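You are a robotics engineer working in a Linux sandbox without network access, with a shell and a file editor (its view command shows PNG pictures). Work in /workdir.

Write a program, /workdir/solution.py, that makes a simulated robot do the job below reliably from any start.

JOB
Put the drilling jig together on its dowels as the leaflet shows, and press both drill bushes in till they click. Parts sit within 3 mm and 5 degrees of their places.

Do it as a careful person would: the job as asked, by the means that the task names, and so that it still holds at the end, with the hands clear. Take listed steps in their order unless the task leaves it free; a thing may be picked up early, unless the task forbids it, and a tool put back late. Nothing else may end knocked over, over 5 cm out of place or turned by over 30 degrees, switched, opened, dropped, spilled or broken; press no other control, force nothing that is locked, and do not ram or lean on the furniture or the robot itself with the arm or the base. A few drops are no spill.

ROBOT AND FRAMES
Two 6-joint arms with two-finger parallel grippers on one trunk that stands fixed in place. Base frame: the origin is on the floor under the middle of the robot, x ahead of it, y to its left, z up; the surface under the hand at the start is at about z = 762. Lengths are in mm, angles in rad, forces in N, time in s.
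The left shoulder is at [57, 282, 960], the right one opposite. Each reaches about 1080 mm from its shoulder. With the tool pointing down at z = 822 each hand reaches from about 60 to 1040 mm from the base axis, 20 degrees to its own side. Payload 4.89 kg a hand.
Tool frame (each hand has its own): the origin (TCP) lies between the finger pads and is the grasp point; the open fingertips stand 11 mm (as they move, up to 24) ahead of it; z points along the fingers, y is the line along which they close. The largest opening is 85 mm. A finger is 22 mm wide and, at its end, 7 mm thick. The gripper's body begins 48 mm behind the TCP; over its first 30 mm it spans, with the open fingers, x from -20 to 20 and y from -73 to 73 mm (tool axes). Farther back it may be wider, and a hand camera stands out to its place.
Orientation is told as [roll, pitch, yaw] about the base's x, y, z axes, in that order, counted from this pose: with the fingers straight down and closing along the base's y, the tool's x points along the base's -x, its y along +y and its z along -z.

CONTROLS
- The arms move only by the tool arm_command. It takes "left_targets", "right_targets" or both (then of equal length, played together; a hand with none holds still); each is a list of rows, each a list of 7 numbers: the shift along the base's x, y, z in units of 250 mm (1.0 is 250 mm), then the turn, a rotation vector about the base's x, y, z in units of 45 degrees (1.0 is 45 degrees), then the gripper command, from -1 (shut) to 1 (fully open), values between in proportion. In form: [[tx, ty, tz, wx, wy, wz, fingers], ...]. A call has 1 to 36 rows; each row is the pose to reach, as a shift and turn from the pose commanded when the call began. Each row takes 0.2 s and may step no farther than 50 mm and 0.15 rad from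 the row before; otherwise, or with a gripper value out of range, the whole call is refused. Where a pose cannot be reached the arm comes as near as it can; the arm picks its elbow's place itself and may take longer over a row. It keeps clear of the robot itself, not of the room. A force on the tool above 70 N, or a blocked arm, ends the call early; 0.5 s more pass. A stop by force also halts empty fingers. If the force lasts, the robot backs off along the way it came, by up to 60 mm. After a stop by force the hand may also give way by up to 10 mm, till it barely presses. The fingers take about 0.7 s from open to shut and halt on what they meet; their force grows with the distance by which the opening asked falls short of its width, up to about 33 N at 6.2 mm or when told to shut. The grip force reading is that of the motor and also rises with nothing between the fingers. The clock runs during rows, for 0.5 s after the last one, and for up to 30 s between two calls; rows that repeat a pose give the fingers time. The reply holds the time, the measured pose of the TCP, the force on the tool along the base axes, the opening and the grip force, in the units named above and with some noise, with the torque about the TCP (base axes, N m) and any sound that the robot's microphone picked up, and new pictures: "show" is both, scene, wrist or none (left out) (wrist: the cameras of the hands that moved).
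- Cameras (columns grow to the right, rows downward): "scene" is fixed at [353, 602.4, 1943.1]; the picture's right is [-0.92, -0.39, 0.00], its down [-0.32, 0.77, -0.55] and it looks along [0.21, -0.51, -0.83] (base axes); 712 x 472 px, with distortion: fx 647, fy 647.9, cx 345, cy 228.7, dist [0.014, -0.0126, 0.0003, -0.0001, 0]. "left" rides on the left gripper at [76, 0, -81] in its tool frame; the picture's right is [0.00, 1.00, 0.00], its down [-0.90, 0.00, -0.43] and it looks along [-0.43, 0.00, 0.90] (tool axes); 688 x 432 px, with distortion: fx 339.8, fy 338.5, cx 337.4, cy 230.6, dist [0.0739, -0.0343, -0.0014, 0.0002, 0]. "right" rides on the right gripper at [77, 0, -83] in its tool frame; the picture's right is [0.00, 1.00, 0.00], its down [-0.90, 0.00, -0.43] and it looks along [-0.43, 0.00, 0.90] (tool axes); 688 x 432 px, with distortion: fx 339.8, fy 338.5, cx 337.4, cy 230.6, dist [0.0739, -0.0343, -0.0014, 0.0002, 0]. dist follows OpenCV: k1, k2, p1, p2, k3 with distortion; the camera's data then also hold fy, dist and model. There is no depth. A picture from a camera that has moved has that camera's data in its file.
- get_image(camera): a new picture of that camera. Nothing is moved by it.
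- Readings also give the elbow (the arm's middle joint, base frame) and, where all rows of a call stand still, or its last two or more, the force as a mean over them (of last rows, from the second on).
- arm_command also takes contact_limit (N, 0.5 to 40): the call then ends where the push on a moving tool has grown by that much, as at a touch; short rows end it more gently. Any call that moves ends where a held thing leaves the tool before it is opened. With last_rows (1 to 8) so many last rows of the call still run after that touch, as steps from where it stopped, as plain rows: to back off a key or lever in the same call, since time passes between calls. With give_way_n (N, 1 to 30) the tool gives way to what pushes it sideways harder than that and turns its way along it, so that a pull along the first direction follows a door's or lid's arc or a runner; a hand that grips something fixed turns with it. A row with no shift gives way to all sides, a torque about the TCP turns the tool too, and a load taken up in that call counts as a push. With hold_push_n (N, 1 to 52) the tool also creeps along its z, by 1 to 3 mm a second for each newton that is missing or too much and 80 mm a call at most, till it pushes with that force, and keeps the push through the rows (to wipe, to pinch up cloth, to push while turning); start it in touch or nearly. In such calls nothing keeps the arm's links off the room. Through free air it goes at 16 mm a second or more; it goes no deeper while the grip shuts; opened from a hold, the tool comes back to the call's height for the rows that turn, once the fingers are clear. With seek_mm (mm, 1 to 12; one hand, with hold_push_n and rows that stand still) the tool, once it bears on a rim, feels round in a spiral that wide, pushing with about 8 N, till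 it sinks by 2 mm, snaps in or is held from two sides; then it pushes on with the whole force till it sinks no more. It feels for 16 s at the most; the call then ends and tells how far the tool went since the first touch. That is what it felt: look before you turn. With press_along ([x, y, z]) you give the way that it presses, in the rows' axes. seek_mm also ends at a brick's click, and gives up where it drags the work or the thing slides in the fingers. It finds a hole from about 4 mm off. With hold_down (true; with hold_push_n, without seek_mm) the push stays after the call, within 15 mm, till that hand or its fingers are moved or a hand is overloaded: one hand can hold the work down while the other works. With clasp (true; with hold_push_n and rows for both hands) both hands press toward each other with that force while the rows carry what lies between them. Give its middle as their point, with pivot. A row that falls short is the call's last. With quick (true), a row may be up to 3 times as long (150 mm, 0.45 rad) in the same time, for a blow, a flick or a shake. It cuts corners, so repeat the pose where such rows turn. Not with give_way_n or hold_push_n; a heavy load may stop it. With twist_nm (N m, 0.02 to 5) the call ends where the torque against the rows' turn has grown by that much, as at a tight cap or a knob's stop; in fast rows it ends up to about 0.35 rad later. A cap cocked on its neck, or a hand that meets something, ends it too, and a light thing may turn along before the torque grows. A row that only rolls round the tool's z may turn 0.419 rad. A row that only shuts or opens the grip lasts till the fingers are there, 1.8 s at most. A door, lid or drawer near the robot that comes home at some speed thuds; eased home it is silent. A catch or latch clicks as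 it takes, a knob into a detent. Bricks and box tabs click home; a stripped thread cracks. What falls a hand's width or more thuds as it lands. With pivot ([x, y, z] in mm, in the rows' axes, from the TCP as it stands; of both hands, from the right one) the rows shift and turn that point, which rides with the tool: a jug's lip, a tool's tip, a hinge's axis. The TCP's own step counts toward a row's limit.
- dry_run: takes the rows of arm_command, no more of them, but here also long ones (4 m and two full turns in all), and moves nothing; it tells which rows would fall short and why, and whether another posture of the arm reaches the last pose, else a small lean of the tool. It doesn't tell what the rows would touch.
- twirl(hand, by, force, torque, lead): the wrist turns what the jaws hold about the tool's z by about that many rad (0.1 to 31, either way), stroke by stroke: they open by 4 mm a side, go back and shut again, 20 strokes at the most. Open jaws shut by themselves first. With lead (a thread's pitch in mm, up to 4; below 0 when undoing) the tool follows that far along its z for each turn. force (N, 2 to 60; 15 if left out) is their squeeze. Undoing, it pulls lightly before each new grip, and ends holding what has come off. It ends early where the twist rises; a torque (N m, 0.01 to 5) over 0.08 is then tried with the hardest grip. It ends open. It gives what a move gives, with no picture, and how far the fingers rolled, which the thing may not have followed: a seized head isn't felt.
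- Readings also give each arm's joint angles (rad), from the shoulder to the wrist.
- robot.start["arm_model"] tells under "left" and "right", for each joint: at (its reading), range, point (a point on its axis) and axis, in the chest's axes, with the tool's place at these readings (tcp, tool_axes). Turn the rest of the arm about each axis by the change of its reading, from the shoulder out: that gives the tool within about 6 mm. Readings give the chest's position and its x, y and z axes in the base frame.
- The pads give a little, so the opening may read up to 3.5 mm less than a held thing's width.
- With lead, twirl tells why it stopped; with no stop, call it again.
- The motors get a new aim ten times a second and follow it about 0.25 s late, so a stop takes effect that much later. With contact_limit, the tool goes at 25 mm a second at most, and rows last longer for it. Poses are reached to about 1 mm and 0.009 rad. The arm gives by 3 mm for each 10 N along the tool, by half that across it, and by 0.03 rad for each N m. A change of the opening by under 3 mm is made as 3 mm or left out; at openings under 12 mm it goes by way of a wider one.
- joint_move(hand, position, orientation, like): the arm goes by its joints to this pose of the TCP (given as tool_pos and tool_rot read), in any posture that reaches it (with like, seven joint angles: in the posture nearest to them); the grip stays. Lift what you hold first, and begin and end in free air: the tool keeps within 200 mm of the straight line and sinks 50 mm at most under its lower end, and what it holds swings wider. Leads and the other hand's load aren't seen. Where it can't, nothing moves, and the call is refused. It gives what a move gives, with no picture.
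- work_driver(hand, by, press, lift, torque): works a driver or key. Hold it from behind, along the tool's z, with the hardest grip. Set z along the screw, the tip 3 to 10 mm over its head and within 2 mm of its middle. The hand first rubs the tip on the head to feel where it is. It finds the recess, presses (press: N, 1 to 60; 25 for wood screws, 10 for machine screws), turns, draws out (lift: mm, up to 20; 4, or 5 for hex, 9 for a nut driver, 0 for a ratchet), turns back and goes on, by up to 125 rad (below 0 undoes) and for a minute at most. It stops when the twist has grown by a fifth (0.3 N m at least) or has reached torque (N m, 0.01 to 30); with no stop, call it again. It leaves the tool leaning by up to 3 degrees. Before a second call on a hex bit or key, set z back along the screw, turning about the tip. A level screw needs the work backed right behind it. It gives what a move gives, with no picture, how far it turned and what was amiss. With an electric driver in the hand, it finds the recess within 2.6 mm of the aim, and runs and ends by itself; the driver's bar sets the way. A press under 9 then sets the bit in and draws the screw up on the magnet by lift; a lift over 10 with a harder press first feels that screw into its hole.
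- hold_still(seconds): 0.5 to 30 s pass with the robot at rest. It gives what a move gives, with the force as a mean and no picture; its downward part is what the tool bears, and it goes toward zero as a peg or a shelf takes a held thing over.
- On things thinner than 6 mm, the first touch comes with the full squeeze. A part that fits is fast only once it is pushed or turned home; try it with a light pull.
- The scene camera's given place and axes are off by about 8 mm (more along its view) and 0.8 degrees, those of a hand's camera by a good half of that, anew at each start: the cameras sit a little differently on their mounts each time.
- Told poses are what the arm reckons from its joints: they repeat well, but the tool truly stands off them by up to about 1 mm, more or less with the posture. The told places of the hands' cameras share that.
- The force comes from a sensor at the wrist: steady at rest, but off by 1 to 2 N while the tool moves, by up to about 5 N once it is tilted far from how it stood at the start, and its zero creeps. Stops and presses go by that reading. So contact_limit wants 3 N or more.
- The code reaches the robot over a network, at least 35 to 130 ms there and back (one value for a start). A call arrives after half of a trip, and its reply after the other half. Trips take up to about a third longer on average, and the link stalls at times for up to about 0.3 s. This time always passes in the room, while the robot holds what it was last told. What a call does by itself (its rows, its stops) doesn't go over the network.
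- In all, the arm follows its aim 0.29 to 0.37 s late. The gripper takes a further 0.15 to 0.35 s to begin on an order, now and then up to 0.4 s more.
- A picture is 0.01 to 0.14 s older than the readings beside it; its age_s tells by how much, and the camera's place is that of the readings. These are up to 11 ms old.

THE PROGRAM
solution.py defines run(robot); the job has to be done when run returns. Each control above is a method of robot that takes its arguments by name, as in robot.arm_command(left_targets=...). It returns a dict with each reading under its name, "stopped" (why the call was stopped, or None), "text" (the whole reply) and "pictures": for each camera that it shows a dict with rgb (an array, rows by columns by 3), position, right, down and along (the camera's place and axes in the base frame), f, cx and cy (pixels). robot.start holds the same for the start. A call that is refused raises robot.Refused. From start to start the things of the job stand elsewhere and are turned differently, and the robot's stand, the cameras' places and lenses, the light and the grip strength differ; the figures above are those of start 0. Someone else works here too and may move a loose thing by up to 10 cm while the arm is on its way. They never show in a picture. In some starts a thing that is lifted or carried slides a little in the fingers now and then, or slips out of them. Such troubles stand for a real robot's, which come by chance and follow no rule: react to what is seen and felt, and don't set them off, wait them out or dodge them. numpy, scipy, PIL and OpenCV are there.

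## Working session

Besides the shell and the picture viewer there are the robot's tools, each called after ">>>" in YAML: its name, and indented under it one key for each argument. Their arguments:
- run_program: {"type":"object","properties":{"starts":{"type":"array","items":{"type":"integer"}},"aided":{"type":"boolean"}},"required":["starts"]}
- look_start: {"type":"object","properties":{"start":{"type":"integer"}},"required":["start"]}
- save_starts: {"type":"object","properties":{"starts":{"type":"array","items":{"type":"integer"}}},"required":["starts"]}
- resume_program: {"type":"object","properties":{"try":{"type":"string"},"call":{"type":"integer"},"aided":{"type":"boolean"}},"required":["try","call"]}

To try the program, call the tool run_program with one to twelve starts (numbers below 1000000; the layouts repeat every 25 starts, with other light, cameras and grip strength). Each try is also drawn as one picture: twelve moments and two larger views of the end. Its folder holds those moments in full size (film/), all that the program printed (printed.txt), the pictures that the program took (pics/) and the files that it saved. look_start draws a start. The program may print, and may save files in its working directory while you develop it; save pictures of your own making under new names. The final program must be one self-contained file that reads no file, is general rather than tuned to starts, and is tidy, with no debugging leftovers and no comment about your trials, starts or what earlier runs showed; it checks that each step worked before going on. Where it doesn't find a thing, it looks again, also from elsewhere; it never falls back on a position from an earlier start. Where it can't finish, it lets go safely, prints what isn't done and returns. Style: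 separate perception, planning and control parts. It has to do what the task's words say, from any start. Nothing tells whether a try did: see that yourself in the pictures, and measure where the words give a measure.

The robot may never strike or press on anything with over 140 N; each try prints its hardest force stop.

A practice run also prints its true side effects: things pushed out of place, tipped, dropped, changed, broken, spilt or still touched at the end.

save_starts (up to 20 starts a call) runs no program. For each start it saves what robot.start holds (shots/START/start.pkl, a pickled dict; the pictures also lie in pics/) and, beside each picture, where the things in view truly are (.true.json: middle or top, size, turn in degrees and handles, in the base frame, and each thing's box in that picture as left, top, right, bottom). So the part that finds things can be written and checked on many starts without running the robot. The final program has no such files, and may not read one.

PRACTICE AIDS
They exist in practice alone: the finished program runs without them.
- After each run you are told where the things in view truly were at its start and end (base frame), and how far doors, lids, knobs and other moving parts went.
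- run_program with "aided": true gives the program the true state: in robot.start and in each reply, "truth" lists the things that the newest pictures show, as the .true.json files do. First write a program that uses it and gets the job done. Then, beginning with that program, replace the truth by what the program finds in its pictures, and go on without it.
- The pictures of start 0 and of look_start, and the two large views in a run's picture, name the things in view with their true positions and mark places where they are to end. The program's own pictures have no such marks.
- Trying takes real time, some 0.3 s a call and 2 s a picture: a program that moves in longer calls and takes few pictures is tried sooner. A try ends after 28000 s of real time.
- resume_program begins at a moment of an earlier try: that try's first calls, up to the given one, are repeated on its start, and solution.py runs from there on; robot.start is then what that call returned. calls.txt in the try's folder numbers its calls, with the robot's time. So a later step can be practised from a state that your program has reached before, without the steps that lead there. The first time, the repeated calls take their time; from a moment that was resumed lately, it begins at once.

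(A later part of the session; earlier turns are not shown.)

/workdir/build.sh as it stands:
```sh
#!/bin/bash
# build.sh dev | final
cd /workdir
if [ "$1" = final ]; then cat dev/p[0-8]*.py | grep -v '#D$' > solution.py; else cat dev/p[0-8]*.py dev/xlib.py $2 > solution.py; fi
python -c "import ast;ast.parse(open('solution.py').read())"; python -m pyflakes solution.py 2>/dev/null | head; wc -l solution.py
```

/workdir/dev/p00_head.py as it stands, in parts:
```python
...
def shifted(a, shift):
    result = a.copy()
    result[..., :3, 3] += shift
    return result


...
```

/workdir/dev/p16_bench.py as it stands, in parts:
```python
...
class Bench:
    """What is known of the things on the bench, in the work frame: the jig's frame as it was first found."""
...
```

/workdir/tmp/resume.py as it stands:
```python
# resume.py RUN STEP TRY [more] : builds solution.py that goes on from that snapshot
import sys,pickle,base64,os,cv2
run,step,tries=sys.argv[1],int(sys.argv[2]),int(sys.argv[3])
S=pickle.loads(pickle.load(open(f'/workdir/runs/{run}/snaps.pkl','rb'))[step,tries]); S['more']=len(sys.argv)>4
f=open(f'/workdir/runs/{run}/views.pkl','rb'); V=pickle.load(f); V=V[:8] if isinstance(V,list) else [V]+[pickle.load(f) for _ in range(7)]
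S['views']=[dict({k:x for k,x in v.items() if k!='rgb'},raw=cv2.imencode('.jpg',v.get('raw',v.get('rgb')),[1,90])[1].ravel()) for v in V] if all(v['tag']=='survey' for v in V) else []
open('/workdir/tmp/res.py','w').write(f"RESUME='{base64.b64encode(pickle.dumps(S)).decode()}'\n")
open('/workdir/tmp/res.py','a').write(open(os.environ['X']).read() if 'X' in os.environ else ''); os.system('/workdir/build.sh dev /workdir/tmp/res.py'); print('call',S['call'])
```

```bash
cd /workdir; cut -c1-200 runs/024_start28/log.txt; grep -n "awkward\|again h" dev/p*.py | cut -c1-160
```

```text
STEP 11 try 0 t 682 call 349
  stock bush bridge 0.91 0.92 [-101.0 -129.0  -19.0]
  stock drill bush 0.76 0.77 [ -40.0 -221.0  -14.0]
  stock drill bush 0.66 0.67 [-161.0 -207.0  -26.0]
  drag bush bridge right [-43.3  25.0   0.0] TRUE[-0.1  0.1  0.4] T0
   dragged [ 0.2 -0.4  2.1]  TRUE[-41.1  22.1  -5.6] T12
STEP 11 try 1 t 720 call 360
   jig sup 0.78 n 902 [ 0.2 -0.2  0.1  0.0 -0.0 -0.1]
  stock drill bush 0.76 0.77 [ -41.0 -221.0  -13.0]
  stock drill bush 0.63 0.63 [-161.0 -207.0  -26.0]
  spot bush bridge 0.87 [-143.0 -107.0  -24.0] [-0.2  0.0  1.0]
  take bush bridge right lean 12 skew 0 w 58 cost 0.6 sup 0.92 merit 0.85 [-0.2 -0.2 -0.0  0.2 -0.2  0.0] at [-143.0 -107.0  -24.0] TRUE[-0.1 -0.5 -0.1] T12
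   gap 58.1 F [-0.6 -0.7 -0.9] off [ 0.4  0.2  0.1  0.0 -0.1 -0.1]
   held sup 0.71 n 308 [-0.1 -0.0  0.4 -0.2] TRUE[-0.1 -0.1  0.5] T0  home True lean 0
   jig sup 0.74 n 723 [-0.4  0.1  0.3  0.0 -0.0  0.0]
   aligned [ 0.1  0.6 18.4 -0.3  0.1 -0.3]
   peck 0 0 0 [0.6 0.2 9.9] [-1.1  0.4 -0.7]
   down h -0.8 [0.8 0.1] F [-1.9  0.3  2.8]  TRUE[ 0.1 -0.1  0.0] T0
   press 8 h -0.2 [-0.8  0.1] F [-0.8  0.9  0.3] LIM TRUE[ 0.0 -0.0  0.0] T0
   jig sup 0.76 n 483 [ 0.2  0.0  0.1  0.0 -0.0  0.1]
   check 0.94 n 135 [ 0.3  0.3 -0.1 -0.0  0.5 -0.0] TRUE[0.0 0.0 0.0] T0
END 809.0
MEM 229
dev/p50_skills.py:251:                log(f'   again h {height():.1f}',load.place[:2,3]-goal[:2,3],'F',arm.force,said(arm),truth_error(arm,kind,goal))  #D
dev/p60_job.py:156:        awkward = level and move.skew and move.width > 40 and tries < 4  # tipped fingers don't square up so wide a part
dev/p60_job.py:157:        if move.cost == np.inf or awkward or self.bench.failures_at(route.part.place) > 2:
```

```bash
cd /workdir; cat > dev/e8.py <<'EOF'
_entry=Bench.entry
Bench.entry=lambda s,step: shifted(_entry(s,step),-1.1*Y)
EOF
X=dev/e8.py python tmp/resume.py 023_start87 10 1
```

```text
2373 solution.py
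call 334
```

>>> resume_program:
  try: "023_start87"
  call: 334
  aided: true

```text
start 87: the program ran to its end; ended at 732 s after 40 calls; force stops 0; side effects: none; picture: runs/025_start87/film.png
truly, at the start (base frame, mm): backing pad middle [759.0, -273.0, 784.0], turned -178.0 degrees; backing pad middle [639.0, -121.0, 779.0], turned 88.0 degrees; long dowel middle [710.0, 210.0, 804.0], turned -90.0 degrees; long dowel middle [710.0, 168.0, 804.0], turned -90.0 degrees; long dowel middle [710.0, 126.0, 804.0], turned -90.0 degrees; long dowel middle [765.0, 210.0, 804.0], turned -90.0 degrees; long dowel middle [765.0, 168.0, 804.0], turned -90.0 degrees; long dowel middle [765.0, 126.0, 804.0], turned -90.0 degrees; long fence middle [915.0, -50.0, 789.0], turned -90.0 degrees; short guide middle [931.0, 202.0, 789.0], turned 15.0 degrees; end stop middle [848.0, -68.0, 789.0], turned -90.0 degrees; bush bridge middle [946.0, -357.0, 780.0], turned 83.0 degrees; drill bush middle [681.0, -37.0, 784.0], turned -155.0 degrees; drill bush middle [729.0, -331.0, 784.0], turned -135.0 degrees; jig base middle [765.0, -70.0, 786.0], turned -90.0 degrees; drilling jig board middle [800.0, -70.0, 778.0], turned -90.0 degrees
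truly, at the end (base frame, mm): backing pad middle [765.0, -156.0, 800.0], turned -90.0 degrees; backing pad middle [766.0, 0.0, 800.0], turned 90.0 degrees; long dowel middle [733.0, 54.0, 812.0], turned -105.0 degrees; long dowel middle [733.0, 0.0, 812.0], turned -31.0 degrees; long dowel middle [798.0, -160.0, 812.0], turned -146.0 degrees; long dowel middle [798.0, 54.0, 812.0], turned -105.0 degrees; long dowel middle [798.0, 0.0, 812.0], turned -30.0 degrees; long dowel middle [733.0, -60.0, 812.0], turned -105.0 degrees; long fence middle [799.0, -80.0, 813.0], turned -90.0 degrees; short guide middle [733.0, -30.0, 813.0], turned -89.0 degrees; end stop middle [766.0, 54.0, 813.0], turned -179.0 degrees; bush bridge middle [946.0, -357.0, 780.0], turned 83.0 degrees; drill bush middle [681.0, -37.0, 784.0], turned -155.0 degrees; drill bush middle [729.0, -331.0, 784.0], turned -135.0 degrees; jig base middle [766.0, -70.0, 786.0], turned -90.0 degrees; drilling jig board middle [800.0, -70.0, 778.0], turned -90.0 degrees
truly, parts that move: extraction switch turns from 0 (shut) to 90 (open) degrees: 0 at the start, 0 to 0 on the way, 0 at the end; drill power switch turns from 0 (shut) to 90 (open) degrees: 0 at the start, 0 to 0 on the way, 0 at the end
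```

```bash
cd /workdir; cut -c1-200 runs/025_start87/log.txt
```

```text
STEP 10 try 0 t 660 call 334
   jig sup 0.75 n 1509 [-0.1  0.4  0.4 -0.0  0.0 -0.1]
  spot end stop 0.89 [115.0   3.0  -8.0] [-0.0 -0.0  1.0]
  take end stop right lean 0 skew 0 w 26 cost 0.5 sup 0.89 merit 0.55 [-0.1 -0.6  0.5 -0.0  0.4  0.1] at [115.0   3.0  -8.0] TRUE[0.3 0.3 0.4] T0
   gap 26.0 F [ 0.1 -0.7 -0.3] off [ 0.0 -0.6 -0.1  0.2  0.1 -0.2]
   held sup 0.92 n 204 [-0.1  0.0  2.8 -0.4] TRUE[-0.2  0.1  0.8] T1  home True lean 0
   held sup 0.92 n 204 [-0.1  0.0  0.2 -0.1] TRUE[-0.0  0.3  0.9] T0  home True lean 0
   jig sup 0.80 n 710 [ 0.0 -0.2 -0.1 -0.0 -0.0  0.1]
   aligned [-0.3  0.3 48.8 -0.2  0.1 -0.1]
   peck 0 0 0 [ 0.3  0.7 41.8] [0.5 0.8 4.2]
   peck 1.4 0 0 [-1.3  0.1 43.4] [-0.8 -0.6  7.2]
   peck -1.4 0 0 [ 0.8  0.5 39.5] [0.3 2.6 0.5]
   down h 29.3 [1.3 0.6] F [-0.3  0.1  0.4] LIM TRUE[ 0.8  0.1 30.0] T0
   again h -0.6 [1.4 1.2] F [-4.3 -4.2  5.0]  TRUE[-0.2  1.1  0.0] T0
   press 8 h -0.4 [0.5 0.1] F [-0.2 -0.3  0.7] LIM TRUE[0.0 0.0 0.0] T0
   jig sup 0.84 n 386 [ 0.2 -0.1 -0.2 -0.0 -0.0 -0.0]
   check 0.97 n 55 [ 0.6 -0.1 -0.0 -0.3  0.1  0.6] TRUE[ 0.0 -0.0  0.0] T0
END 731.6
MEM 173
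```

```bash
cd /workdir; rm -rf dev_bak4; cp -r dev dev_bak4; ./build.sh dev
```

```text
2370 solution.py
```

>>> run_program:
  starts: [101,104,105,107,110,115,119,123]

```text
start 101: the program ran to its end; ended at 880 s after 434 calls; force stops 0; side effects: none; picture: runs/026_start101/film.png
truly, at the start (base frame, mm): backing pad middle [673.0, -389.0, 781.0], turned -158.0 degrees; backing pad middle [715.0, -267.0, 784.0], turned 175.0 degrees; long dowel middle [660.0, 210.0, 804.0], turned -90.0 degrees; long dowel middle [660.0, 168.0, 804.0], turned -90.0 degrees; long dowel middle [660.0, 126.0, 804.0], turned -90.0 degrees; long dowel middle [715.0, 210.0, 804.0], turned -90.0 degrees; long dowel middle [715.0, 168.0, 804.0], turned -90.0 degrees; long dowel middle [715.0, 126.0, 804.0], turned -90.0 degrees; long fence middle [865.0, -50.0, 789.0], turned -90.0 degrees; short guide middle [565.0, 83.0, 775.0], turned 86.0 degrees; end stop middle [813.0, -70.0, 789.0], turned -90.0 degrees; bush bridge middle [898.0, -367.0, 780.0], turned 179.0 degrees; drill bush middle [777.0, -389.0, 773.0], turned 28.0 degrees; drill bush middle [864.0, -213.0, 784.0], turned 163.0 degrees; jig base middle [715.0, -70.0, 786.0], turned -90.0 degrees
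truly, at the end (base frame, mm): backing pad middle [715.0, 0.0, 800.0], turned -90.0 degrees; backing pad middle [715.0, -155.0, 800.0], turned -90.0 degrees; long dowel middle [683.0, 54.0, 812.0], turned -105.0 degrees; long dowel middle [683.0, 0.0, 812.0], turned -30.0 degrees; long dowel middle [748.0, -160.0, 812.0], turned -150.0 degrees; long dowel middle [683.0, -60.0, 812.0], turned -120.0 degrees; long dowel middle [748.0, 54.0, 812.0], turned -46.0 degrees; long dowel middle [748.0, 0.0, 812.0], turned -30.0 degrees; long fence middle [748.0, -80.0, 813.0], turned -90.0 degrees; short guide middle [683.0, -30.0, 813.0], turned -90.0 degrees; end stop middle [716.0, 54.0, 813.0], turned 180.0 degrees; bush bridge middle [716.0, 0.0, 834.0], turned -90.0 degrees
truly, parts that move: extraction switch turns from 0 (shut) to 90 (open) degrees: 0 at the start, 0 to 0 on the way, 0 at the end
Step 1: the backing pad slipped out of the fingers.
Step 10: the short guide can't be put anywhere as it is held.
While a part was put away, the short guide can't be put anywhere as it is held.
Step 10: the short guide can't be put anywhere as it is held.
While a part was put away, the short guide can't be put anywhere as it is held.
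The jig is put together.

start 104: the program ran to its end; ended at 823 s after 413 calls; force stops 0; side effects: none; picture: runs/026_start104/film.png
truly, at the start (base frame, mm): backing pad middle [722.0, -173.0, 784.0], turned 103.0 degrees; backing pad middle [778.0, -215.0, 784.0], turned -90.0 degrees; long dowel middle [660.0, 310.0, 804.0], turned -90.0 degrees; long dowel middle [660.0, 268.0, 804.0], turned -90.0 degrees; long dowel middle [660.0, 226.0, 804.0], turned -90.0 degrees; long dowel middle [715.0, 310.0, 804.0], turned -90.0 degrees; long dowel middle [715.0, 268.0, 804.0], turned -90.0 degrees; long dowel middle [715.0, 226.0, 804.0], turned -90.0 degrees; long fence middle [865.0, 50.0, 789.0], turned -90.0 degrees; short guide middle [878.0, 279.0, 789.0], turned -169.0 degrees; end stop middle [776.0, -316.0, 775.0], turned 176.0 degrees; bush bridge middle [846.0, -131.0, 780.0], turned 92.0 degrees; drill bush middle [858.0, -277.0, 784.0], turned 118.0 degrees; drill bush middle [801.0, -58.0, 784.0], turned 64.0 degrees; jig base middle [715.0, 30.0, 786.0], turned -90.0 degrees; drilling jig board middle [750.0, 30.0, 778.0], turned -90.0 degrees
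truly, at the end (base frame, mm): backing pad middle [716.0, 100.0, 800.0], turned 90.0 degrees; backing pad middle [715.0, -55.0, 800.0], turned -91.0 degrees; long dowel middle [683.0, 154.0, 812.0], turned -90.0 degrees; long dowel middle [683.0, 100.0, 812.0], turned -26.0 degrees; long dowel middle [683.0, 40.0, 812.0], turned -49.0 degrees; long dowel middle [748.0, 154.0, 812.0], turned -105.0 degrees; long dowel middle [748.0, 100.0, 812.0], turned -26.0 degrees; long dowel middle [748.0, -60.0, 812.0], turned -31.0 degrees; long fence middle [748.0, 20.0, 813.0], turned -90.0 degrees; short guide middle [683.0, 70.0, 813.0], turned 90.0 degrees; end stop middle [716.0, 154.0, 813.0], turned -180.0 degrees; bush bridge middle [716.0, 101.0, 834.0], turned 90.0 degrees; drill bush middle [716.0, 117.0, 840.0], turned 140.0 degrees; drill bush middle [716.0, 85.0, 840.0], turned 109.0 degrees
truly, parts that move: extraction switch turns from 0 (shut) to 90 (open) degrees: 0 at the start, 0 to 0 on the way, 0 at the end; drill power switch turns from 0 (shut) to 90 (open) degrees: 0 at the start, 0 to 0 on the way, 0 at the end
The jig is put together.

start 105: the program ran to its end; ended at 770 s after 403 calls; force stops 0; side effects: none; picture: runs/026_start105/film.png
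truly, at the start (base frame, mm): backing pad middle [747.0, -352.0, 784.0], turned -23.0 degrees; backing pad middle [845.0, -375.0, 784.0], turned -95.0 degrees; long dowel middle [710.0, 210.0, 804.0], turned -90.0 degrees; long dowel middle [710.0, 168.0, 804.0], turned -90.0 degrees; long dowel middle [710.0, 126.0, 804.0], turned -90.0 degrees; long dowel middle [765.0, 210.0, 804.0], turned -90.0 degrees; long dowel middle [765.0, 168.0, 804.0], turned -90.0 degrees; long dowel middle [765.0, 126.0, 804.0], turned -90.0 degrees; long fence middle [915.0, -50.0, 789.0], turned -90.0 degrees; short guide middle [854.0, 228.0, 789.0], turned -132.0 degrees; end stop middle [863.0, -70.0, 789.0], turned -90.0 degrees; bush bridge middle [855.0, -273.0, 780.0], turned 180.0 degrees; drill bush middle [903.0, -396.0, 772.0], turned 1.0 degrees; drill bush middle [655.0, -229.0, 784.0], turned 110.0 degrees; jig base middle [765.0, -70.0, 786.0], turned -90.0 degrees
truly, at the end (base frame, mm): backing pad middle [765.0, -1.0, 800.0], turned 90.0 degrees; backing pad middle [765.0, -155.0, 800.0], turned -90.0 degrees; long dowel middle [733.0, 54.0, 812.0], turned -121.0 degrees; long dowel middle [733.0, 0.0, 812.0], turned -30.0 degrees; long dowel middle [798.0, -161.0, 812.0], turned -148.0 degrees; long dowel middle [798.0, 54.0, 812.0], turned -105.0 degrees; long dowel middle [798.0, -1.0, 812.0], turned -32.0 degrees; long dowel middle [733.0, -60.0, 812.0], turned -105.0 degrees; long fence middle [798.0, -81.0, 813.0], turned -90.0 degrees; short guide middle [733.0, -31.0, 813.0], turned 90.0 degrees; end stop middle [766.0, 53.0, 813.0], turned -180.0 degrees; bush bridge middle [766.0, 0.0, 834.0], turned 89.0 degrees; drill bush middle [766.0,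 -16.0, 840.0], turned 66.0 degrees; drill bush middle [766.0, 16.0, 840.0], turned 139.0 degrees
truly, parts that move: extraction switch turns from 0 (shut) to 90 (open) degrees: 0 at the start, 0 to 0 on the way, 0 at the end
The jig is put together.

start 107: the program ran to its end; ended at 807 s after 423 calls; force stops 0; side effects: none; picture: runs/026_start107/film.png
truly, at the start (base frame, mm): backing pad middle [763.0, -287.0, 784.0], turned 11.0 degrees; backing pad middle [786.0, -213.0, 784.0], turned -117.0 degrees; long dowel middle [710.0, 260.0, 804.0], turned -90.0 degrees; long dowel middle [710.0, 218.0, 804.0], turned -90.0 degrees; long dowel middle [710.0, 176.0, 804.0], turned -90.0 degrees; long dowel middle [765.0, 260.0, 804.0], turned -90.0 degrees; long dowel middle [765.0, 218.0, 804.0], turned -90.0 degrees; long dowel middle [765.0, 176.0, 804.0], turned -90.0 degrees; long fence middle [915.0, 0.0, 789.0], turned -90.0 degrees; short guide middle [828.0, 260.0, 789.0], turned 82.0 degrees; end stop middle [863.0, -20.0, 789.0], turned -90.0 degrees; bush bridge middle [908.0, -245.0, 780.0], turned 0.0 degrees; drill bush middle [638.0, -25.0, 772.0], turned 100.0 degrees; drill bush middle [854.0, -135.0, 784.0], turned 162.0 degrees; drill bit middle [900.0, 431.0, 826.0], turned -90.0 degrees; drill bit middle [900.0, 483.0, 826.0], turned -90.0 degrees
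truly, at the end (base frame, mm): backing pad middle [766.0, -106.0, 800.0], turned 90.0 degrees; backing pad middle [765.0, 49.0, 800.0], turned -90.0 degrees; long dowel middle [733.0, 104.0, 812.0], turned -90.0 degrees; long dowel middle [733.0, 49.0, 812.0], turned -30.0 degrees; long dowel middle [798.0, -111.0, 812.0], turned -149.0 degrees; long dowel middle [733.0, -11.0, 812.0], turned -143.0 degrees; long dowel middle [798.0, 104.0, 812.0], turned -30.0 degrees; long dowel middle [798.0, 49.0, 812.0], turned -31.0 degrees; long fence middle [798.0, -31.0, 813.0], turned -90.0 degrees; short guide middle [733.0, 19.0, 813.0], turned -90.0 degrees; end stop middle [766.0, 104.0, 813.0], turned -180.0 degrees; bush bridge middle [766.0, 50.0, 834.0], turned -90.0 degrees; drill bush middle [766.0, 34.0, 840.0], turned 119.0 degrees; drill bush middle [766.0, 66.0, 840.0], turned 174.0 degrees
truly, parts that move: extraction switch turns from 0 (shut) to 90 (open) degrees: 0 at the start, 0 to 0 on the way, 0 at the end; drill power switch turns from 0 (shut) to 90 (open) degrees: 0 at the start, 0 to 0 on the way, 0 at the end
Step 12: the bush bridge slipped out of the fingers.
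The jig is put together.

start 110: the program ran to its end; ended at 816 s after 410 calls; force stops 0; side effects: none; picture: runs/026_start110/film.png
truly, at the start (base frame, mm): backing pad middle [692.0, -59.0, 782.0], turned -163.0 degrees; backing pad middle [879.0, -125.0, 784.0], turned 122.0 degrees; long dowel middle [760.0, 360.0, 804.0], turned -90.0 degrees; long dowel middle [760.0, 318.0, 804.0], turned -90.0 degrees; long dowel middle [760.0, 276.0, 804.0], turned -90.0 degrees; long dowel middle [815.0, 360.0, 804.0], turned -90.0 degrees; long dowel middle [815.0, 318.0, 804.0], turned -90.0 degrees; long dowel middle [815.0, 276.0, 804.0], turned -90.0 degrees; long fence middle [965.0, 100.0, 789.0], turned -90.0 degrees; short guide middle [910.0, 305.0, 789.0], turned -90.0 degrees; end stop middle [970.0, 345.0, 789.0], turned -61.0 degrees; bush bridge middle [958.0, -145.0, 780.0], turned 0.0 degrees; drill bush middle [891.0, -271.0, 772.0], turned -172.0 degrees; drill bush middle [766.0, -225.0, 785.0], turned 88.0 degrees; jig base middle [815.0, 80.0, 786.0], turned -90.0 degrees
truly, at the end (base frame, mm): backing pad middle [816.0, 151.0, 800.0], turned 90.0 degrees; backing pad middle [815.0, -4.0, 800.0], turned 90.0 degrees; long dowel middle [848.0, -10.0, 812.0], turned -149.0 degrees; long dowel middle [848.0, 204.0, 812.0], turned -150.0 degrees; long dowel middle [784.0, 91.0, 812.0], turned -105.0 degrees; long dowel middle [848.0, 150.0, 812.0], turned -148.0 degrees; long dowel middle [783.0, 151.0, 812.0], turned -147.0 degrees; long dowel middle [783.0, 204.0, 812.0], turned -90.0 degrees; long fence middle [848.0, 70.0, 813.0], turned -90.0 degrees; short guide middle [784.0, 120.0, 813.0], turned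 89.0 degrees; end stop middle [816.0, 204.0, 813.0], turned -180.0 degrees; bush bridge middle [816.0, 151.0, 834.0], turned -91.0 degrees; drill bush middle [816.0, 135.0, 840.0], turned 102.0 degrees; drill bush middle [816.0, 167.0, 840.0], turned 117.0 degrees
truly, parts that move: extraction switch turns from 0 (shut) to 90 (open) degrees: 0 at the start, 0 to 0 on the way, 0 at the end; drill power switch turns from 0 (shut) to 90 (open) degrees: 0 at the start, 0 to 0 on the way, 0 at the end
The jig is put together.

start 115: the program ran to its end; ended at 765 s after 406 calls; force stops 0; side effects: none; picture: runs/026_start115/film.png
truly, at the start (base frame, mm): backing pad middle [789.0, -212.0, 784.0], turned -109.0 degrees; backing pad middle [591.0, -165.0, 781.0], turned -76.0 degrees; long dowel middle [660.0, 310.0, 804.0], turned -90.0 degrees; long dowel middle [660.0, 268.0, 804.0], turned -90.0 degrees; long dowel middle [660.0, 226.0, 804.0], turned -90.0 degrees; long dowel middle [715.0, 310.0, 804.0], turned -90.0 degrees; long dowel middle [715.0, 268.0, 804.0], turned -90.0 degrees; long dowel middle [715.0, 226.0, 804.0], turned -90.0 degrees; long fence middle [872.0, 110.0, 789.0], turned 92.0 degrees; short guide middle [805.0, 329.0, 789.0], turned -124.0 degrees; end stop middle [619.0, 166.0, 789.0], turned -104.0 degrees; bush bridge middle [907.0, -258.0, 779.0], turned 75.0 degrees; drill bush middle [605.0, -235.0, 784.0], turned 101.0 degrees; drill bush middle [645.0, -245.0, 787.0], turned -90.0 degrees; drill bit middle [850.0, 481.0, 826.0], turned -90.0 degrees; jig base middle [715.0, 30.0, 786.0], turned -90.0 degrees
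truly, at the end (base frame, mm): backing pad middle [715.0, -55.0, 800.0], turned -90.0 degrees; backing pad middle [715.0, 100.0, 800.0], turned -90.0 degrees; long dowel middle [683.0, 154.0, 812.0], turned -79.0 degrees; long dowel middle [683.0, 40.0, 812.0], turned -45.0 degrees; long dowel middle [683.0, 100.0, 812.0], turned -90.0 degrees; long dowel middle [748.0, 154.0, 812.0], turned -104.0 degrees; long dowel middle [748.0, 100.0, 812.0], turned -34.0 degrees; long dowel middle [748.0, -60.0, 812.0], turned -33.0 degrees; long fence middle [748.0, 19.0, 813.0], turned 90.0 degrees; short guide middle [683.0, 69.0, 813.0], turned 90.0 degrees; end stop middle [716.0, 154.0, 813.0], turned -180.0 degrees; bush bridge middle [715.0, 100.0, 834.0], turned 90.0 degrees; drill bush middle [715.0, 116.0, 840.0], turned 91.0 degrees; drill bush middle [715.0, 84.0, 840.0], turned -36.0 degrees
truly, parts that move: extraction switch turns from 0 (shut) to 90 (open) degrees: 0 at the start, 0 to 0 on the way, 0 at the end
The jig is put together.

start 119: the program ran to its end; ended at 561 s after 277 calls; force stops 0; side effects: none; picture: runs/026_start119/film.png
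truly, at the start (base frame, mm): backing pad middle [903.0, -207.0, 784.0], turned -173.0 degrees; backing pad middle [886.0, -295.0, 784.0], turned -67.0 degrees; long dowel middle [760.0, 260.0, 804.0], turned -90.0 degrees; long dowel middle [760.0, 218.0, 804.0], turned -90.0 degrees; long dowel middle [760.0, 176.0, 804.0], turned -90.0 degrees; long dowel middle [815.0, 260.0, 804.0], turned -90.0 degrees; long dowel middle [815.0, 218.0, 804.0], turned -90.0 degrees; long dowel middle [815.0, 176.0, 804.0], turned -90.0 degrees; long fence middle [665.0, 115.0, 775.0], turned -88.0 degrees; short guide middle [930.0, 210.0, 789.0], turned -149.0 degrees; end stop middle [955.0, 97.0, 789.0], turned 138.0 degrees; bush bridge middle [993.0, -335.0, 779.0], turned -160.0 degrees; drill bush middle [921.0, -140.0, 784.0], turned -18.0 degrees; drill bush middle [961.0, -255.0, 784.0], turned -69.0 degrees; drill bit middle [950.0, 431.0, 826.0], turned -90.0 degrees; drill bit middle [950.0, 483.0, 826.0], turned -90.0 degrees
truly, at the end (base frame, mm): backing pad middle [815.0, 49.0, 800.0], turned -90.0 degrees; backing pad middle [815.0, -105.0, 800.0], turned -90.0 degrees; long dowel middle [848.0, 104.0, 812.0], turned -90.0 degrees; long dowel middle [848.0, 50.0, 812.0], turned -30.0 degrees; long dowel middle [848.0, -110.0, 812.0], turned -120.0 degrees; long dowel middle [783.0, 50.0, 812.0], turned -90.0 degrees; long dowel middle [783.0, -10.0, 812.0], turned -45.0 degrees; long dowel middle [783.0, 104.0, 812.0], turned -75.0 degrees; long fence middle [575.0, -300.0, 882.0], turned 98.0 degrees; short guide middle [930.0, 210.0, 789.0], turned -149.0 degrees; end stop middle [955.0, 97.0, 789.0], turned 138.0 degrees; bush bridge middle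 [993.0, -336.0, 779.0], turned -160.0 degrees; drill bush middle [921.0, -140.0, 784.0], turned -18.0 degrees; drill bush middle [961.0, -255.0, 784.0], turned -69.0 degrees
truly, parts that move: extraction switch turns from 0 (shut) to 90 (open) degrees: 0 at the start, 0 to 0 on the way, 0 at the end
Step 9: the long fence isn't where it was.
Step 9: the long fence can't be put anywhere as it is held.
While a part was put away, the long fence can't be put anywhere as it is held.
Step 9: there is no free way for the right hand.

start 123: the program ran to its end; ended at 787 s after 424 calls; force stops 0; side effects: none; picture: runs/026_start123/film.png
truly, at the start (base frame, mm): backing pad middle [856.0, -339.0, 784.0], turned 82.0 degrees; backing pad middle [762.0, -218.0, 784.0], turned 55.0 degrees; long dowel middle [810.0, 210.0, 804.0], turned -90.0 degrees; long dowel middle [810.0, 168.0, 804.0], turned -90.0 degrees; long dowel middle [810.0, 126.0, 804.0], turned -90.0 degrees; long dowel middle [865.0, 210.0, 804.0], turned -90.0 degrees; long dowel middle [865.0, 168.0, 804.0], turned -90.0 degrees; long dowel middle [865.0, 126.0, 804.0], turned -90.0 degrees; long fence middle [987.0, -108.0, 789.0], turned 92.0 degrees; short guide middle [767.0, 21.0, 789.0], turned 88.0 degrees; end stop middle [973.0, 174.0, 789.0], turned 130.0 degrees; bush bridge middle [959.0, -320.0, 780.0], turned 28.0 degrees; drill bush middle [756.0, -379.0, 784.0], turned 36.0 degrees; drill bush middle [756.0, -82.0, 784.0], turned 76.0 degrees
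truly, at the end (base frame, mm): backing pad middle [865.0, -155.0, 800.0], turned 90.0 degrees; backing pad middle [865.0, 0.0, 800.0], turned 90.0 degrees; long dowel middle [898.0, -1.0, 812.0], turned -52.0 degrees; long dowel middle [898.0, 54.0, 812.0], turned -105.0 degrees; long dowel middle [898.0, -160.0, 812.0], turned -140.0 degrees; long dowel middle [833.0, -60.0, 812.0], turned -90.0 degrees; long dowel middle [833.0, -1.0, 812.0], turned -33.0 degrees; long dowel middle [833.0, 53.0, 812.0], turned -90.0 degrees; long fence middle [898.0, -81.0, 813.0], turned 90.0 degrees; short guide middle [833.0, -31.0, 813.0], turned 91.0 degrees; end stop middle [865.0, 54.0, 813.0], turned -179.0 degrees; bush bridge middle [865.0, -1.0, 834.0], turned 90.0 degrees; drill bush middle [865.0, -17.0, 840.0], turned 49.0 degrees; drill bush middle [865.0, 15.0, 840.0], turned 93.0 degrees
truly, parts that move: extraction switch turns from 0 (shut) to 90 (open) degrees: 0 at the start, 0 to 0 on the way, 0 at the end; drill power switch turns from 0 (shut) to 90 (open) degrees: 0 at the start, 0 to 0 on the way, 0 at the end
Step 9: the long fence isn't where it was.
The jig is put together.
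```

```bash
cd /workdir; python tmp/brief.py 026; grep -A60 "^STEP 8 try 0" runs/026_start119/log.txt | cut -c1-220; echo; grep -A75 "^STEP 9 try 0" runs/026_start101/log.txt | grep -v "push\|peck\|aligned" | cut -c1-200; tail -20 runs/026_start101/log.txt | cut -c1-150
```

```text
101 (L1) |0 <the backing pad slipped out of the fingers> + |7 m-0 |9 <the short guide can't be put anywhere as it is held> + stop <the short guide can't be put anywhere as it is held> + stop stop + slid[0.4,-0.0,2.6,-0.1] |12 p55:-0 |13 p55:-0 END 880.2 MEM 384
104 (L4) |0 S-3 |4 m-2 |7 m-0 |10 stop + stop + |12 m-0 p55:0 |13 S1 m0 END 822.7 MEM 389
105 (L5) |1 slid[-0.8,-0.1,4.4,0.4] |4 m0 |5 m-0 |12 m1 |13 stop + p55:0 END 769.6 MEM 375
107 (L7) |7 m-1 |11 <the bush bridge slipped out of the fingers> + |12 m1 p55:0 |13 stop + p55:0 END 806.5 MEM 430
110 (L10) |5 m-0 |7 m10 p55:0 |12 m0 |13 stop + stop + p55:0 END 816.3 MEM 374
115 (L15) |4 S11 m10 p55:0 |6 m-0 |7 m-0 |8 slid[-0.2,-0.1,5.0,0.1] |11 slid[0.4,-0.0,4.8,0.1] |12 slid[0.0,-0.0,0.5,6.8] p55:0 |13 p55:-0 END 765.0 MEM 387
119 (L19) |4 m0 |6 m0 |7 m0 |8 <the long fence isn't where it was> + <the long fence can't be put anywhere as it is held> + stop stop + <there is no free way for the right hand> + !!ValueError: need at least one array to concatenate MEM 365
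123 (L23) |4 m9 p55:0 |5 m-0 |7 m10 p55:0 |8 <the long fence isn't where it was> + |12 m1 p55:1 |13 p55:-0 END 786.5 MEM 337
STEP 8 try 0 t 444 call 237
  take long fence left lean 45 skew 0 w 30 cost 10.7 sup 0.04 merit 0.00 [-0.0 -0.0 -0.4  0.0 -0.0  0.0] at [-150.0  135.0  -23.0] 
TROUBLE the long fence isn't where it was
STEP 8 try 1 t 453 call 239
   jig sup 0.92 n 871 [-0.1  0.3  0.3  0.0  0.0 -0.1]
  spot long fence 0.58 [-198.0  168.0  -22.0] [1.0 0.0 0.0]
  take long fence right lean 45 skew 0 w 30 cost 10.6 sup 0.50 merit 0.01 [-1.2 -0.7  0.4  0.2 -0.1 -0.3] at [-198.0  168.0  -22.0] 
   gap 30.1 F [-0.8 -1.8  1.4] off [-0.4  0.1 -0.0  0.1 -0.0  0.1]
TROUBLE the long fence can't be put anywhere as it is held
STEP 8 try 2 t 488 call 252
   set at [-198.2  169.0  -23.4] [-1.0  0.0 -0.0] [-1.9  0.0  1.7] 
   jig sup 0.91 n 238 [-0.1  0.2  0.1  0.0  0.0 -0.0]
  stock long fence 0.83 0.74 [-198.0  168.0  -22.0]
  take long fence left lean 45 skew 0 w 30 cost 10.6 sup 0.72 merit 0.15 [ 0.3  0.2 -0.2  0.0 -0.2  0.0] at [-198.0  168.0  -22.0] 
   gap 30.1 F [-2.8 -0.9  4.1] off [ 0.6  0.0 -1.4 -0.0 -0.0  0.2]
   held sup 0.86 n 86 [ 0.0 -0.0  0.4  0.1]   home False lean 45
   set at [-239.6 -280.0   84.6] [ 0.5  0.9 -0.0] [ 2.1 -0.5  2.0] 
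STEP 8 try 3 t 553 call 275
   HEMMED [-366.0 -449.9  271.2] [-212.3 -232.8  115.5]
TROUBLE there is no free way for the right hand
STEP 8 try 4 t 558 call 276
Traceback (most recent call last):
  File "solution.py", line 2367, in run
    else: _run(robot)
          ~~~~^^^^^^^
  File "solution.py", line 2291, in run
    job.work()
    ~~~~~~~~^^
  File "solution.py", line 2275, in work
    self.do_step(step)
    ~~~~~~~~~~~~^^^^^^
  File "solution.py", line 2248, in do_step
    self.search(tries)
    ~~~~~~~~~~~^^^^^^^
  File "solution.py", line 2175, in search
    self.find_jig(views)
    ~~~~~~~~~~~~~^^^^^^^
  File "solution.py", line 1833, in find_jig
    fit, before = fit_jig(views, self.bench, others), self.bench.base
                  ~~~~~~~^^^^^^^^^^^^^^^^^^^^^^^^^^^
  File "solution.py", line 1056, in fit_jig
    fit = fit_shape(views, jig.shape, Belief(bench.base, (0.6, 0.6, 0.2, 0.0005, 0.0005, 0.003)), (6, 3, 2), others)
  File "solution.py", line 736, in fit_shape
    points, tangents, shifts, strength, kinds = (np.concatenate([getattr(m, name) for m in found])
    ^^^^^^^^^^^^^^^^^^^^^^^^^^^^^^^^^^^^^^^^^
  File "solution.py", line 736, in <genexpr>
    points, tangents, shifts, strength, kinds = (np.concatenate([getattr(m, name) for m in found])
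                                                 ~~~~~~~~~~~~~~^^^^^^^^^^^^^^^^^^^^^^^^^^^^^^^^^^^
ValueError: need at least one array to concatenate

MEM 365

STEP 9 try 0 t 508 call 254
  take short guide right lean 45 skew 0 w 30 cost 7.9 sup 0.89 merit 0.77 [-0.7 -0.0  0.2 -0.3  0.1 -0.4] at [-150.0  153.0  -23.0] 
   gap 29.9 F [ 0.2 -0.3 -0.9] off [ 0.4  0.3  0.2  0.1  0.2 -0.0]
TROUBLE the short guide can't be put anywhere as it is held
STEP 9 try 1 t 529 call 260
   set at [-150.3  154.2  -23.4] [-1.0  0.1 -0.0] [ 0.9  1.8 -0.6] 
   jig sup 0.89 n 826 [ 0.2  0.4  0.1  0.0 -0.0 -0.1]
  stock short guide 0.89 0.91 [-150.0  154.0  -23.0]
  take short guide right lean 45 skew 0 w 30 cost 7.9 sup 0.89 merit 0.76 [-0.6 -0.4  0.6 -0.2  0.0 -0.0] at [-150.0  154.0  -23.0] 
   gap 29.9 F [ 0.9  1.4 -0.5] off [-0.3  0.1  0.2 -0.1  0.1 -0.2]
TROUBLE the short guide can't be put anywhere as it is held
STEP 9 try 2 t 575 call 275
   set at [-150.2  153.8  -23.5] [-1.0  0.1 -0.0] [ 0.4  0.6 -0.1] 
   jig sup 0.86 n 758 [ 0.1  0.1 -0.2 -0.0 -0.0  0.0]
  stock short guide 0.83 0.81 [-150.0  154.0  -23.0]
  take short guide right lean 45 skew 0 w 30 cost 8.1 sup 0.89 merit 0.70 [-0.6 -0.4  0.3 -0.1 -0.0 -0.1] at [-150.0  154.0  -23.0] 
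   gap 29.9 F [ 0.9  1.4 -0.1] off [ 0.2  0.3 -0.1  0.1 -0.2 -0.1]
   held sup 0.95 n 134 [-0.3  0.1 -0.2  0.0]   home False lean 45
   set at [-239.4 -140.2   33.2] [0.9 0.5 0.0] [1.0 1.5 0.6] 
STEP 9 try 3 t 634 call 297
  take short guide left lean 60 skew 0 w 26 cost 3.2 sup 0.91 merit 0.73 [ 0.2 -0.5 -0.8  0.2 -0.2 -0.0] at [-239.0 -140.0   34.0] 
   gap 26.0 F [-1.9  1.4 -0.9] off [ 0.1  0.2 -0.3  0.0  0.1  0.1]
   held sup 0.96 n 222 [ 0.4 -0.0  2.6 -0.1]   home True lean 30
   held sup 0.96 n 222 [-0.0  0.0  0.0 -0.0]   home True lean 30
   jig sup 0.74 n 407 [-0.2  0.0  0.2  0.0 -0.0  0.1]
   down h -0.1 [ 0.5 -0.4] F [-1.6  1.5  4.4]  
   press 8 h -0.1 [-0.0  0.1] F [ 0.2 -0.1  0.8] LIM 
   jig sup 0.82 n 518 [-0.1 -0.4 -0.1  0.0  0.0 -0.1]
   check 0.95 n 98 [ 0.4 -0.4 -0.2  0.1  0.1  0.3] 
STEP 10 try 0 t 688 call 326
  take end stop right lean 1 skew 0 w 26 cost 0.5 sup 0.89 merit 0.70 [-0.4  0.2 -0.1 -0.1 -0.1  0.1] at [98.0 -0.0 -9.0] 
   gap 26.0 F [ 0.1 -0.2  0.9] off [-0.2  0.4  0.0 -0.1 -0.0 -0.1]
   held sup 0.91 n 198 [ 0.1  0.0  0.3 -0.2]   home True lean 0
   jig sup 0.81 n 764 [ 0.2  0.3 -0.0 -0.0 -0.0  0.1]
   down h -0.3 [0.5 0.4] F [-1.0 -0.1  4.2]  
   press 8 h 0.0 [-0.1  0.0] F [0.2 0.4 1.3] LIM 
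   jig sup 0.85 n 407 [ 0.0  0.1 -0.0 -0.0 -0.0 -0.0]
   check 0.91 n 73 [ 0.4  0.2 -0.1 -0.5 -0.1  0.1] 
STEP 11 try 0 t 736 call 350
  take bush bridge right lean 0 skew 0 w 58 cost 0.5 sup 0.90 merit 0.92 [-0.1 -0.6 -0.1 -0.0 -0.2  0.1] at [ 184.0 -297.0  -18.0] 
   gap 58.0 F [-1.0  0.1  0.6] off [-0.0  0.1 -0.3  0.3  0.0  0.3]
   held sup 0.74 n 312 [ 0.0 -0.0  0.1 -0.1]   home True lean 0
   jig sup 0.79 n 758 [-0.0 -0.1  0.1 -0.0 -0.0 -0.1]
   down h -0.2 [0.4 0.1] F [ 1.0 -1.8  4.7]  
   press 8 h -0.1 [-0.2  0.4] F [-0.5 -0.7  1.2] LIM 
   jig sup 0.82 n 482 [ 0.0  0.1  0.0 -0.0 -0.0  0.0]
   check 0.96 n 135 [ 0.4 -0.3 -0.1 -0.1  0.3  0.0] 
STEP 12 try 0 t 778 call 373
  take drill bush right lean 0 skew 0 w 22 cost 0.6 sup 0.66 merit 0.70 [-0.7 -0.1 -0.0  0.0 -0.1 -0.0] at [ 150.0 -143.0  -13.0] 
   gap 22.1 F [-0.3 -0.4 -0.5] off [-0.3  0.0 -0.1 -0.2  0.1 -0.2]
   held sup 0.81 n 130 [-0.3 -0.0 -0.1  0.6]   home True lean 0
   jig sup 0.77 n 1013 [-0.1  0.1  0.0 -0.0 -0.0 -0.0]
   down h 1.0 [0.4 0.2] F [-1.6 -0.8  7.8]  
   press 8 h 1.0 [0.1 0.3] F [-0.1 -0.0  0.7] LIM 
   press 55 h -0.2 [ 0.2 -0.2] clicks 1 
   jig sup 0.78 n 611 [ 0.1 -0.0  0.1 -0.0 -0.0 -0.1]
   check 0.86 n 56 [ 0.5 -0.1  0.0  1.7 -1.7  0.0] 
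STEP 13 try 0 t 820 call 400
  take drill bush right lean 0 skew 0 w 22 cost 0.6 sup 0.68 merit 0.72 [-0.1 -0.1  0.0  0.1 -0.0  0.0] at [  62.0 -319.0  -26.0] 
   gap 22.1 F [-0.4 -0.1  0.2] off [-0.2  0.4 -0.1  0.0  0.1  0.0]
   held sup 0.73 n 116 [-0.2  0.0 -0.4  0.1]   home True lean 0
   jig sup 0.78 n 834 [-0.2 -0.0 -0.0 -0.0 -0.0  0.1]
   down h 0.8 [0.4 0.2] F [-1.8 -0.5  5.9]  
   press 55 h -0.2 [-0.1  0.0] clicks 1 
   jig sup 0.80 n 525 [ 0.0  0.1  0.1  0.0 -0.0  0.0]
   check 0.89 n 57 [ 0.2 -0.1  0.0  2.0 -1.4 -0.0] 
   jig sup 0.78 n 2380 [ 0.3  0.0 -0.2 -0.0 -0.0 -0.0]
   final 8 0.81 n 216 [ 0.6 -0.4 -0.1]
   final 9 0.88 n 169 [ 0.5 -0.4 -0.1]
   final 10 0.94 n 151 [ 0.4  0.2 -0.2]
   final 11 0.92 n 268 [ 0.3 -0.2 -0.3]
   final 0 0.87 n 166 [-0.0  0.4 -0.2]
   final 1 0.59 n 47 [-1.0  0.4 -0.1]
   final 12 0.80 n 175 [ 0.7 -0.2 -0.1]
   final 13 0.80 n 176 [ 0.7 -0.2 -0.1]
   final 5 0.95 n 63 [-0.0 -0.1  0.0]
   final 3 0.98 n 10 [ 0.2 -0.3 -0.0]
   final 4 0.90 n 51 [ 0.1 -0.1  0.0]
   final 6 0.73 n 28 [-0.1 -0.2 -0.0]
   final 7 0.81 n 65 [0.2 0.1 0.0]
   final 2 0.83 n 64 [ 0.0 -0.2  0.1]
END 880.2
MEM 384
```

View /workdir/runs/026_start101/film.png

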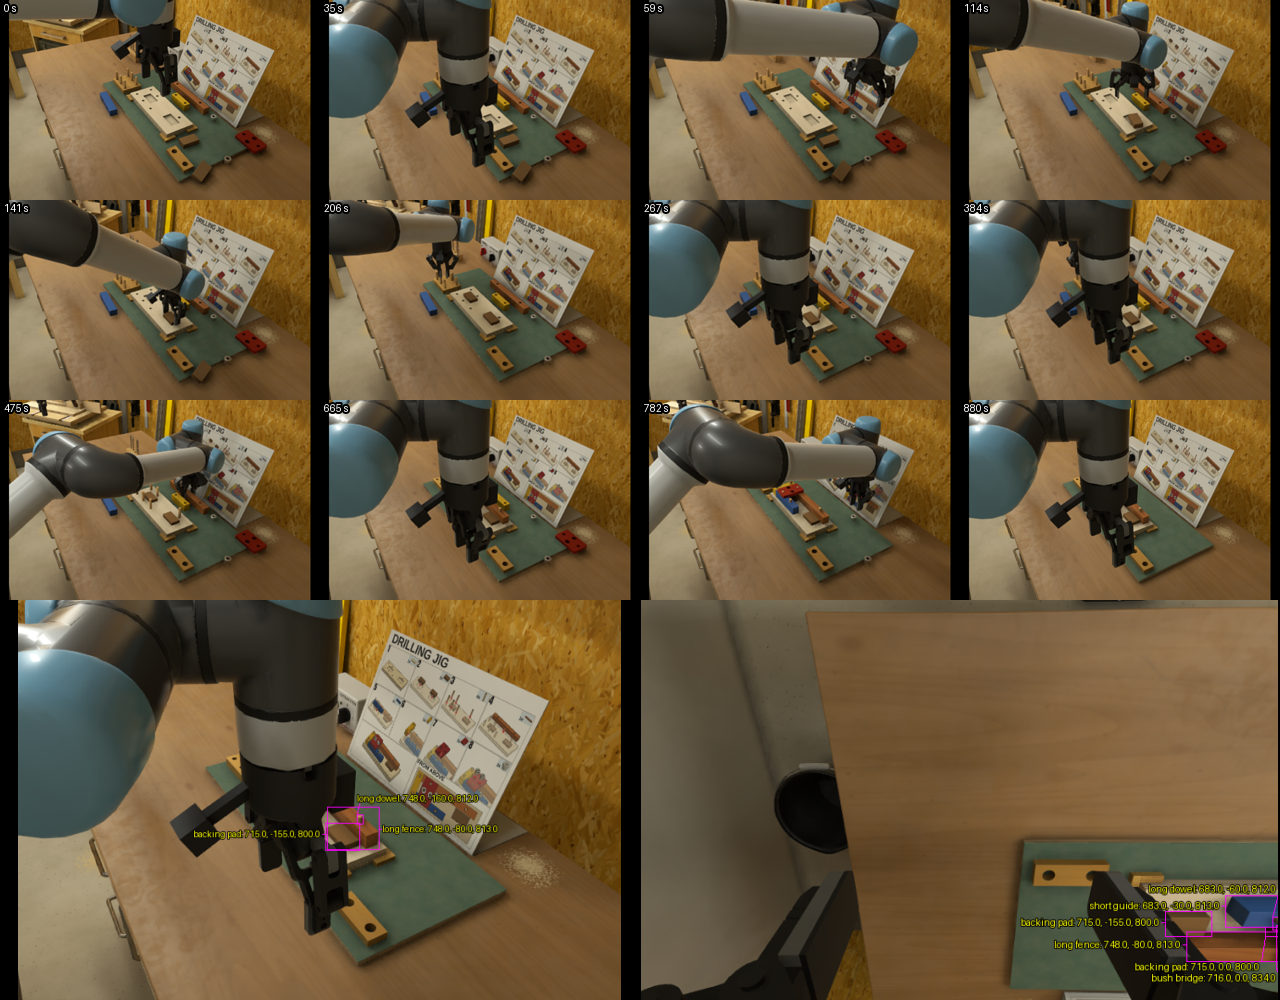

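```bash
cd /workdir; sed -n 60,200p tmp/sim.py; cat tmp/fake.py
```

```text
def drag(s,part):
    plan=plan_drag(s.bench,s.reaches,part); OUT.append(f'drag{plan and plan[2].round()}')
    if plan is None: raise Trouble('no drag')
    part.place=shifted(part.place,plan[2]); part.place[2,3]-=s.bench.terrain(part).room(part.place[None],part.kind.skin,0)[0]
Hands.drag=drag
class F(Fake):
    calls=0
    now=property(lambda s:s.t)
def new_job(s):
    r=F(s); job=Job(r); G.clear(); G['job']=job; global TRIES_PER_STEP; TRIES_PER_STEP=6; o,_=truth_of(s); OUT.clear()
    for a in job.arms: a.kinematics.origin=pose(o)
    job.unseen=[]; job.busy=list(job.arms); TP=true_parts(s)
    for p in job.bench.parts:
        t=next((t for t in TP if t[0] is p.kind),None)
        if t is None: print('no truth for',p.kind.name); p.place=job.bench.free_slots(p.kind)[0]; continue
        TP=[u for u in TP if u is not t]; p.place=t[1]
    G['last']=[p.place for p in job.bench.parts]
    return job
if __name__=='__main__':
    import io,contextlib
    for s in map(int,sys.argv[1:]):
        job=new_job(s); t=time.time()
        with contextlib.redirect_stdout(sys.stdout if VERB else io.StringIO()):
            try: job.work()
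            except Trouble as e: OUT.append('GAVE UP')
            job.leave()
        print(s,f'cpu {time.time()-t:.0f} sim {job.robot.t:.0f}',' '.join(OUT),flush=True)
# kinematic stand-in for the robot: checks row limits, blank pictures
class Refused(Exception): pass
class Fake:
    Refused=Refused
    def __init__(s,n):
        s.start=start_of(n); s.r=dict(s.start); s.t=0
        s.T={k:pose(s.start[k+'_tool_pos'],Rotation.from_euler('xyz',s.start[k+'_tool_rot']).as_matrix()@DOWN) for k in ('left','right')}
        s.M={k:inverse(s.T[k])@told_place(s.start['pictures'][k]) for k in s.T}
    def arm_command(s,left_targets=None,right_targets=None,**o):
        k='left' if left_targets else 'right'; rows=np.array(left_targets or right_targets); assert len(rows)<=36
        last=T0=s.T[k]
        for r in rows:
            T=pose(T0[:3,3]+r[:3]*250,turn(r[3:6]*np.pi/4)@T0[:3,:3]); d=offset(last,T); last=T
            assert np.linalg.norm(d[:3])<50 and np.linalg.norm(d[3:])<.15,d
        s.T[k]=T; s.t+=.2*len(rows)+.5; s.r=dict(s.r)
        s.r.update({k+'_tool_pos':T[:3,3],k+'_tool_rot':Rotation.from_matrix(T[:3,:3]@DOWN).as_euler('xyz'),k+'_finger_gap':(r[6]+1)*42.5,'stopped':None,'time_s':s.t,'text':''}); return s.r
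    def get_image(s,camera):
        p=dict(s.start['pictures'][camera]); C=s.T[camera]@s.M[camera]; p.update(position=C[:3,3],right=C[:3,0],down=C[:3,1],along=C[:3,2]); return {'pictures':{camera:p}}
```

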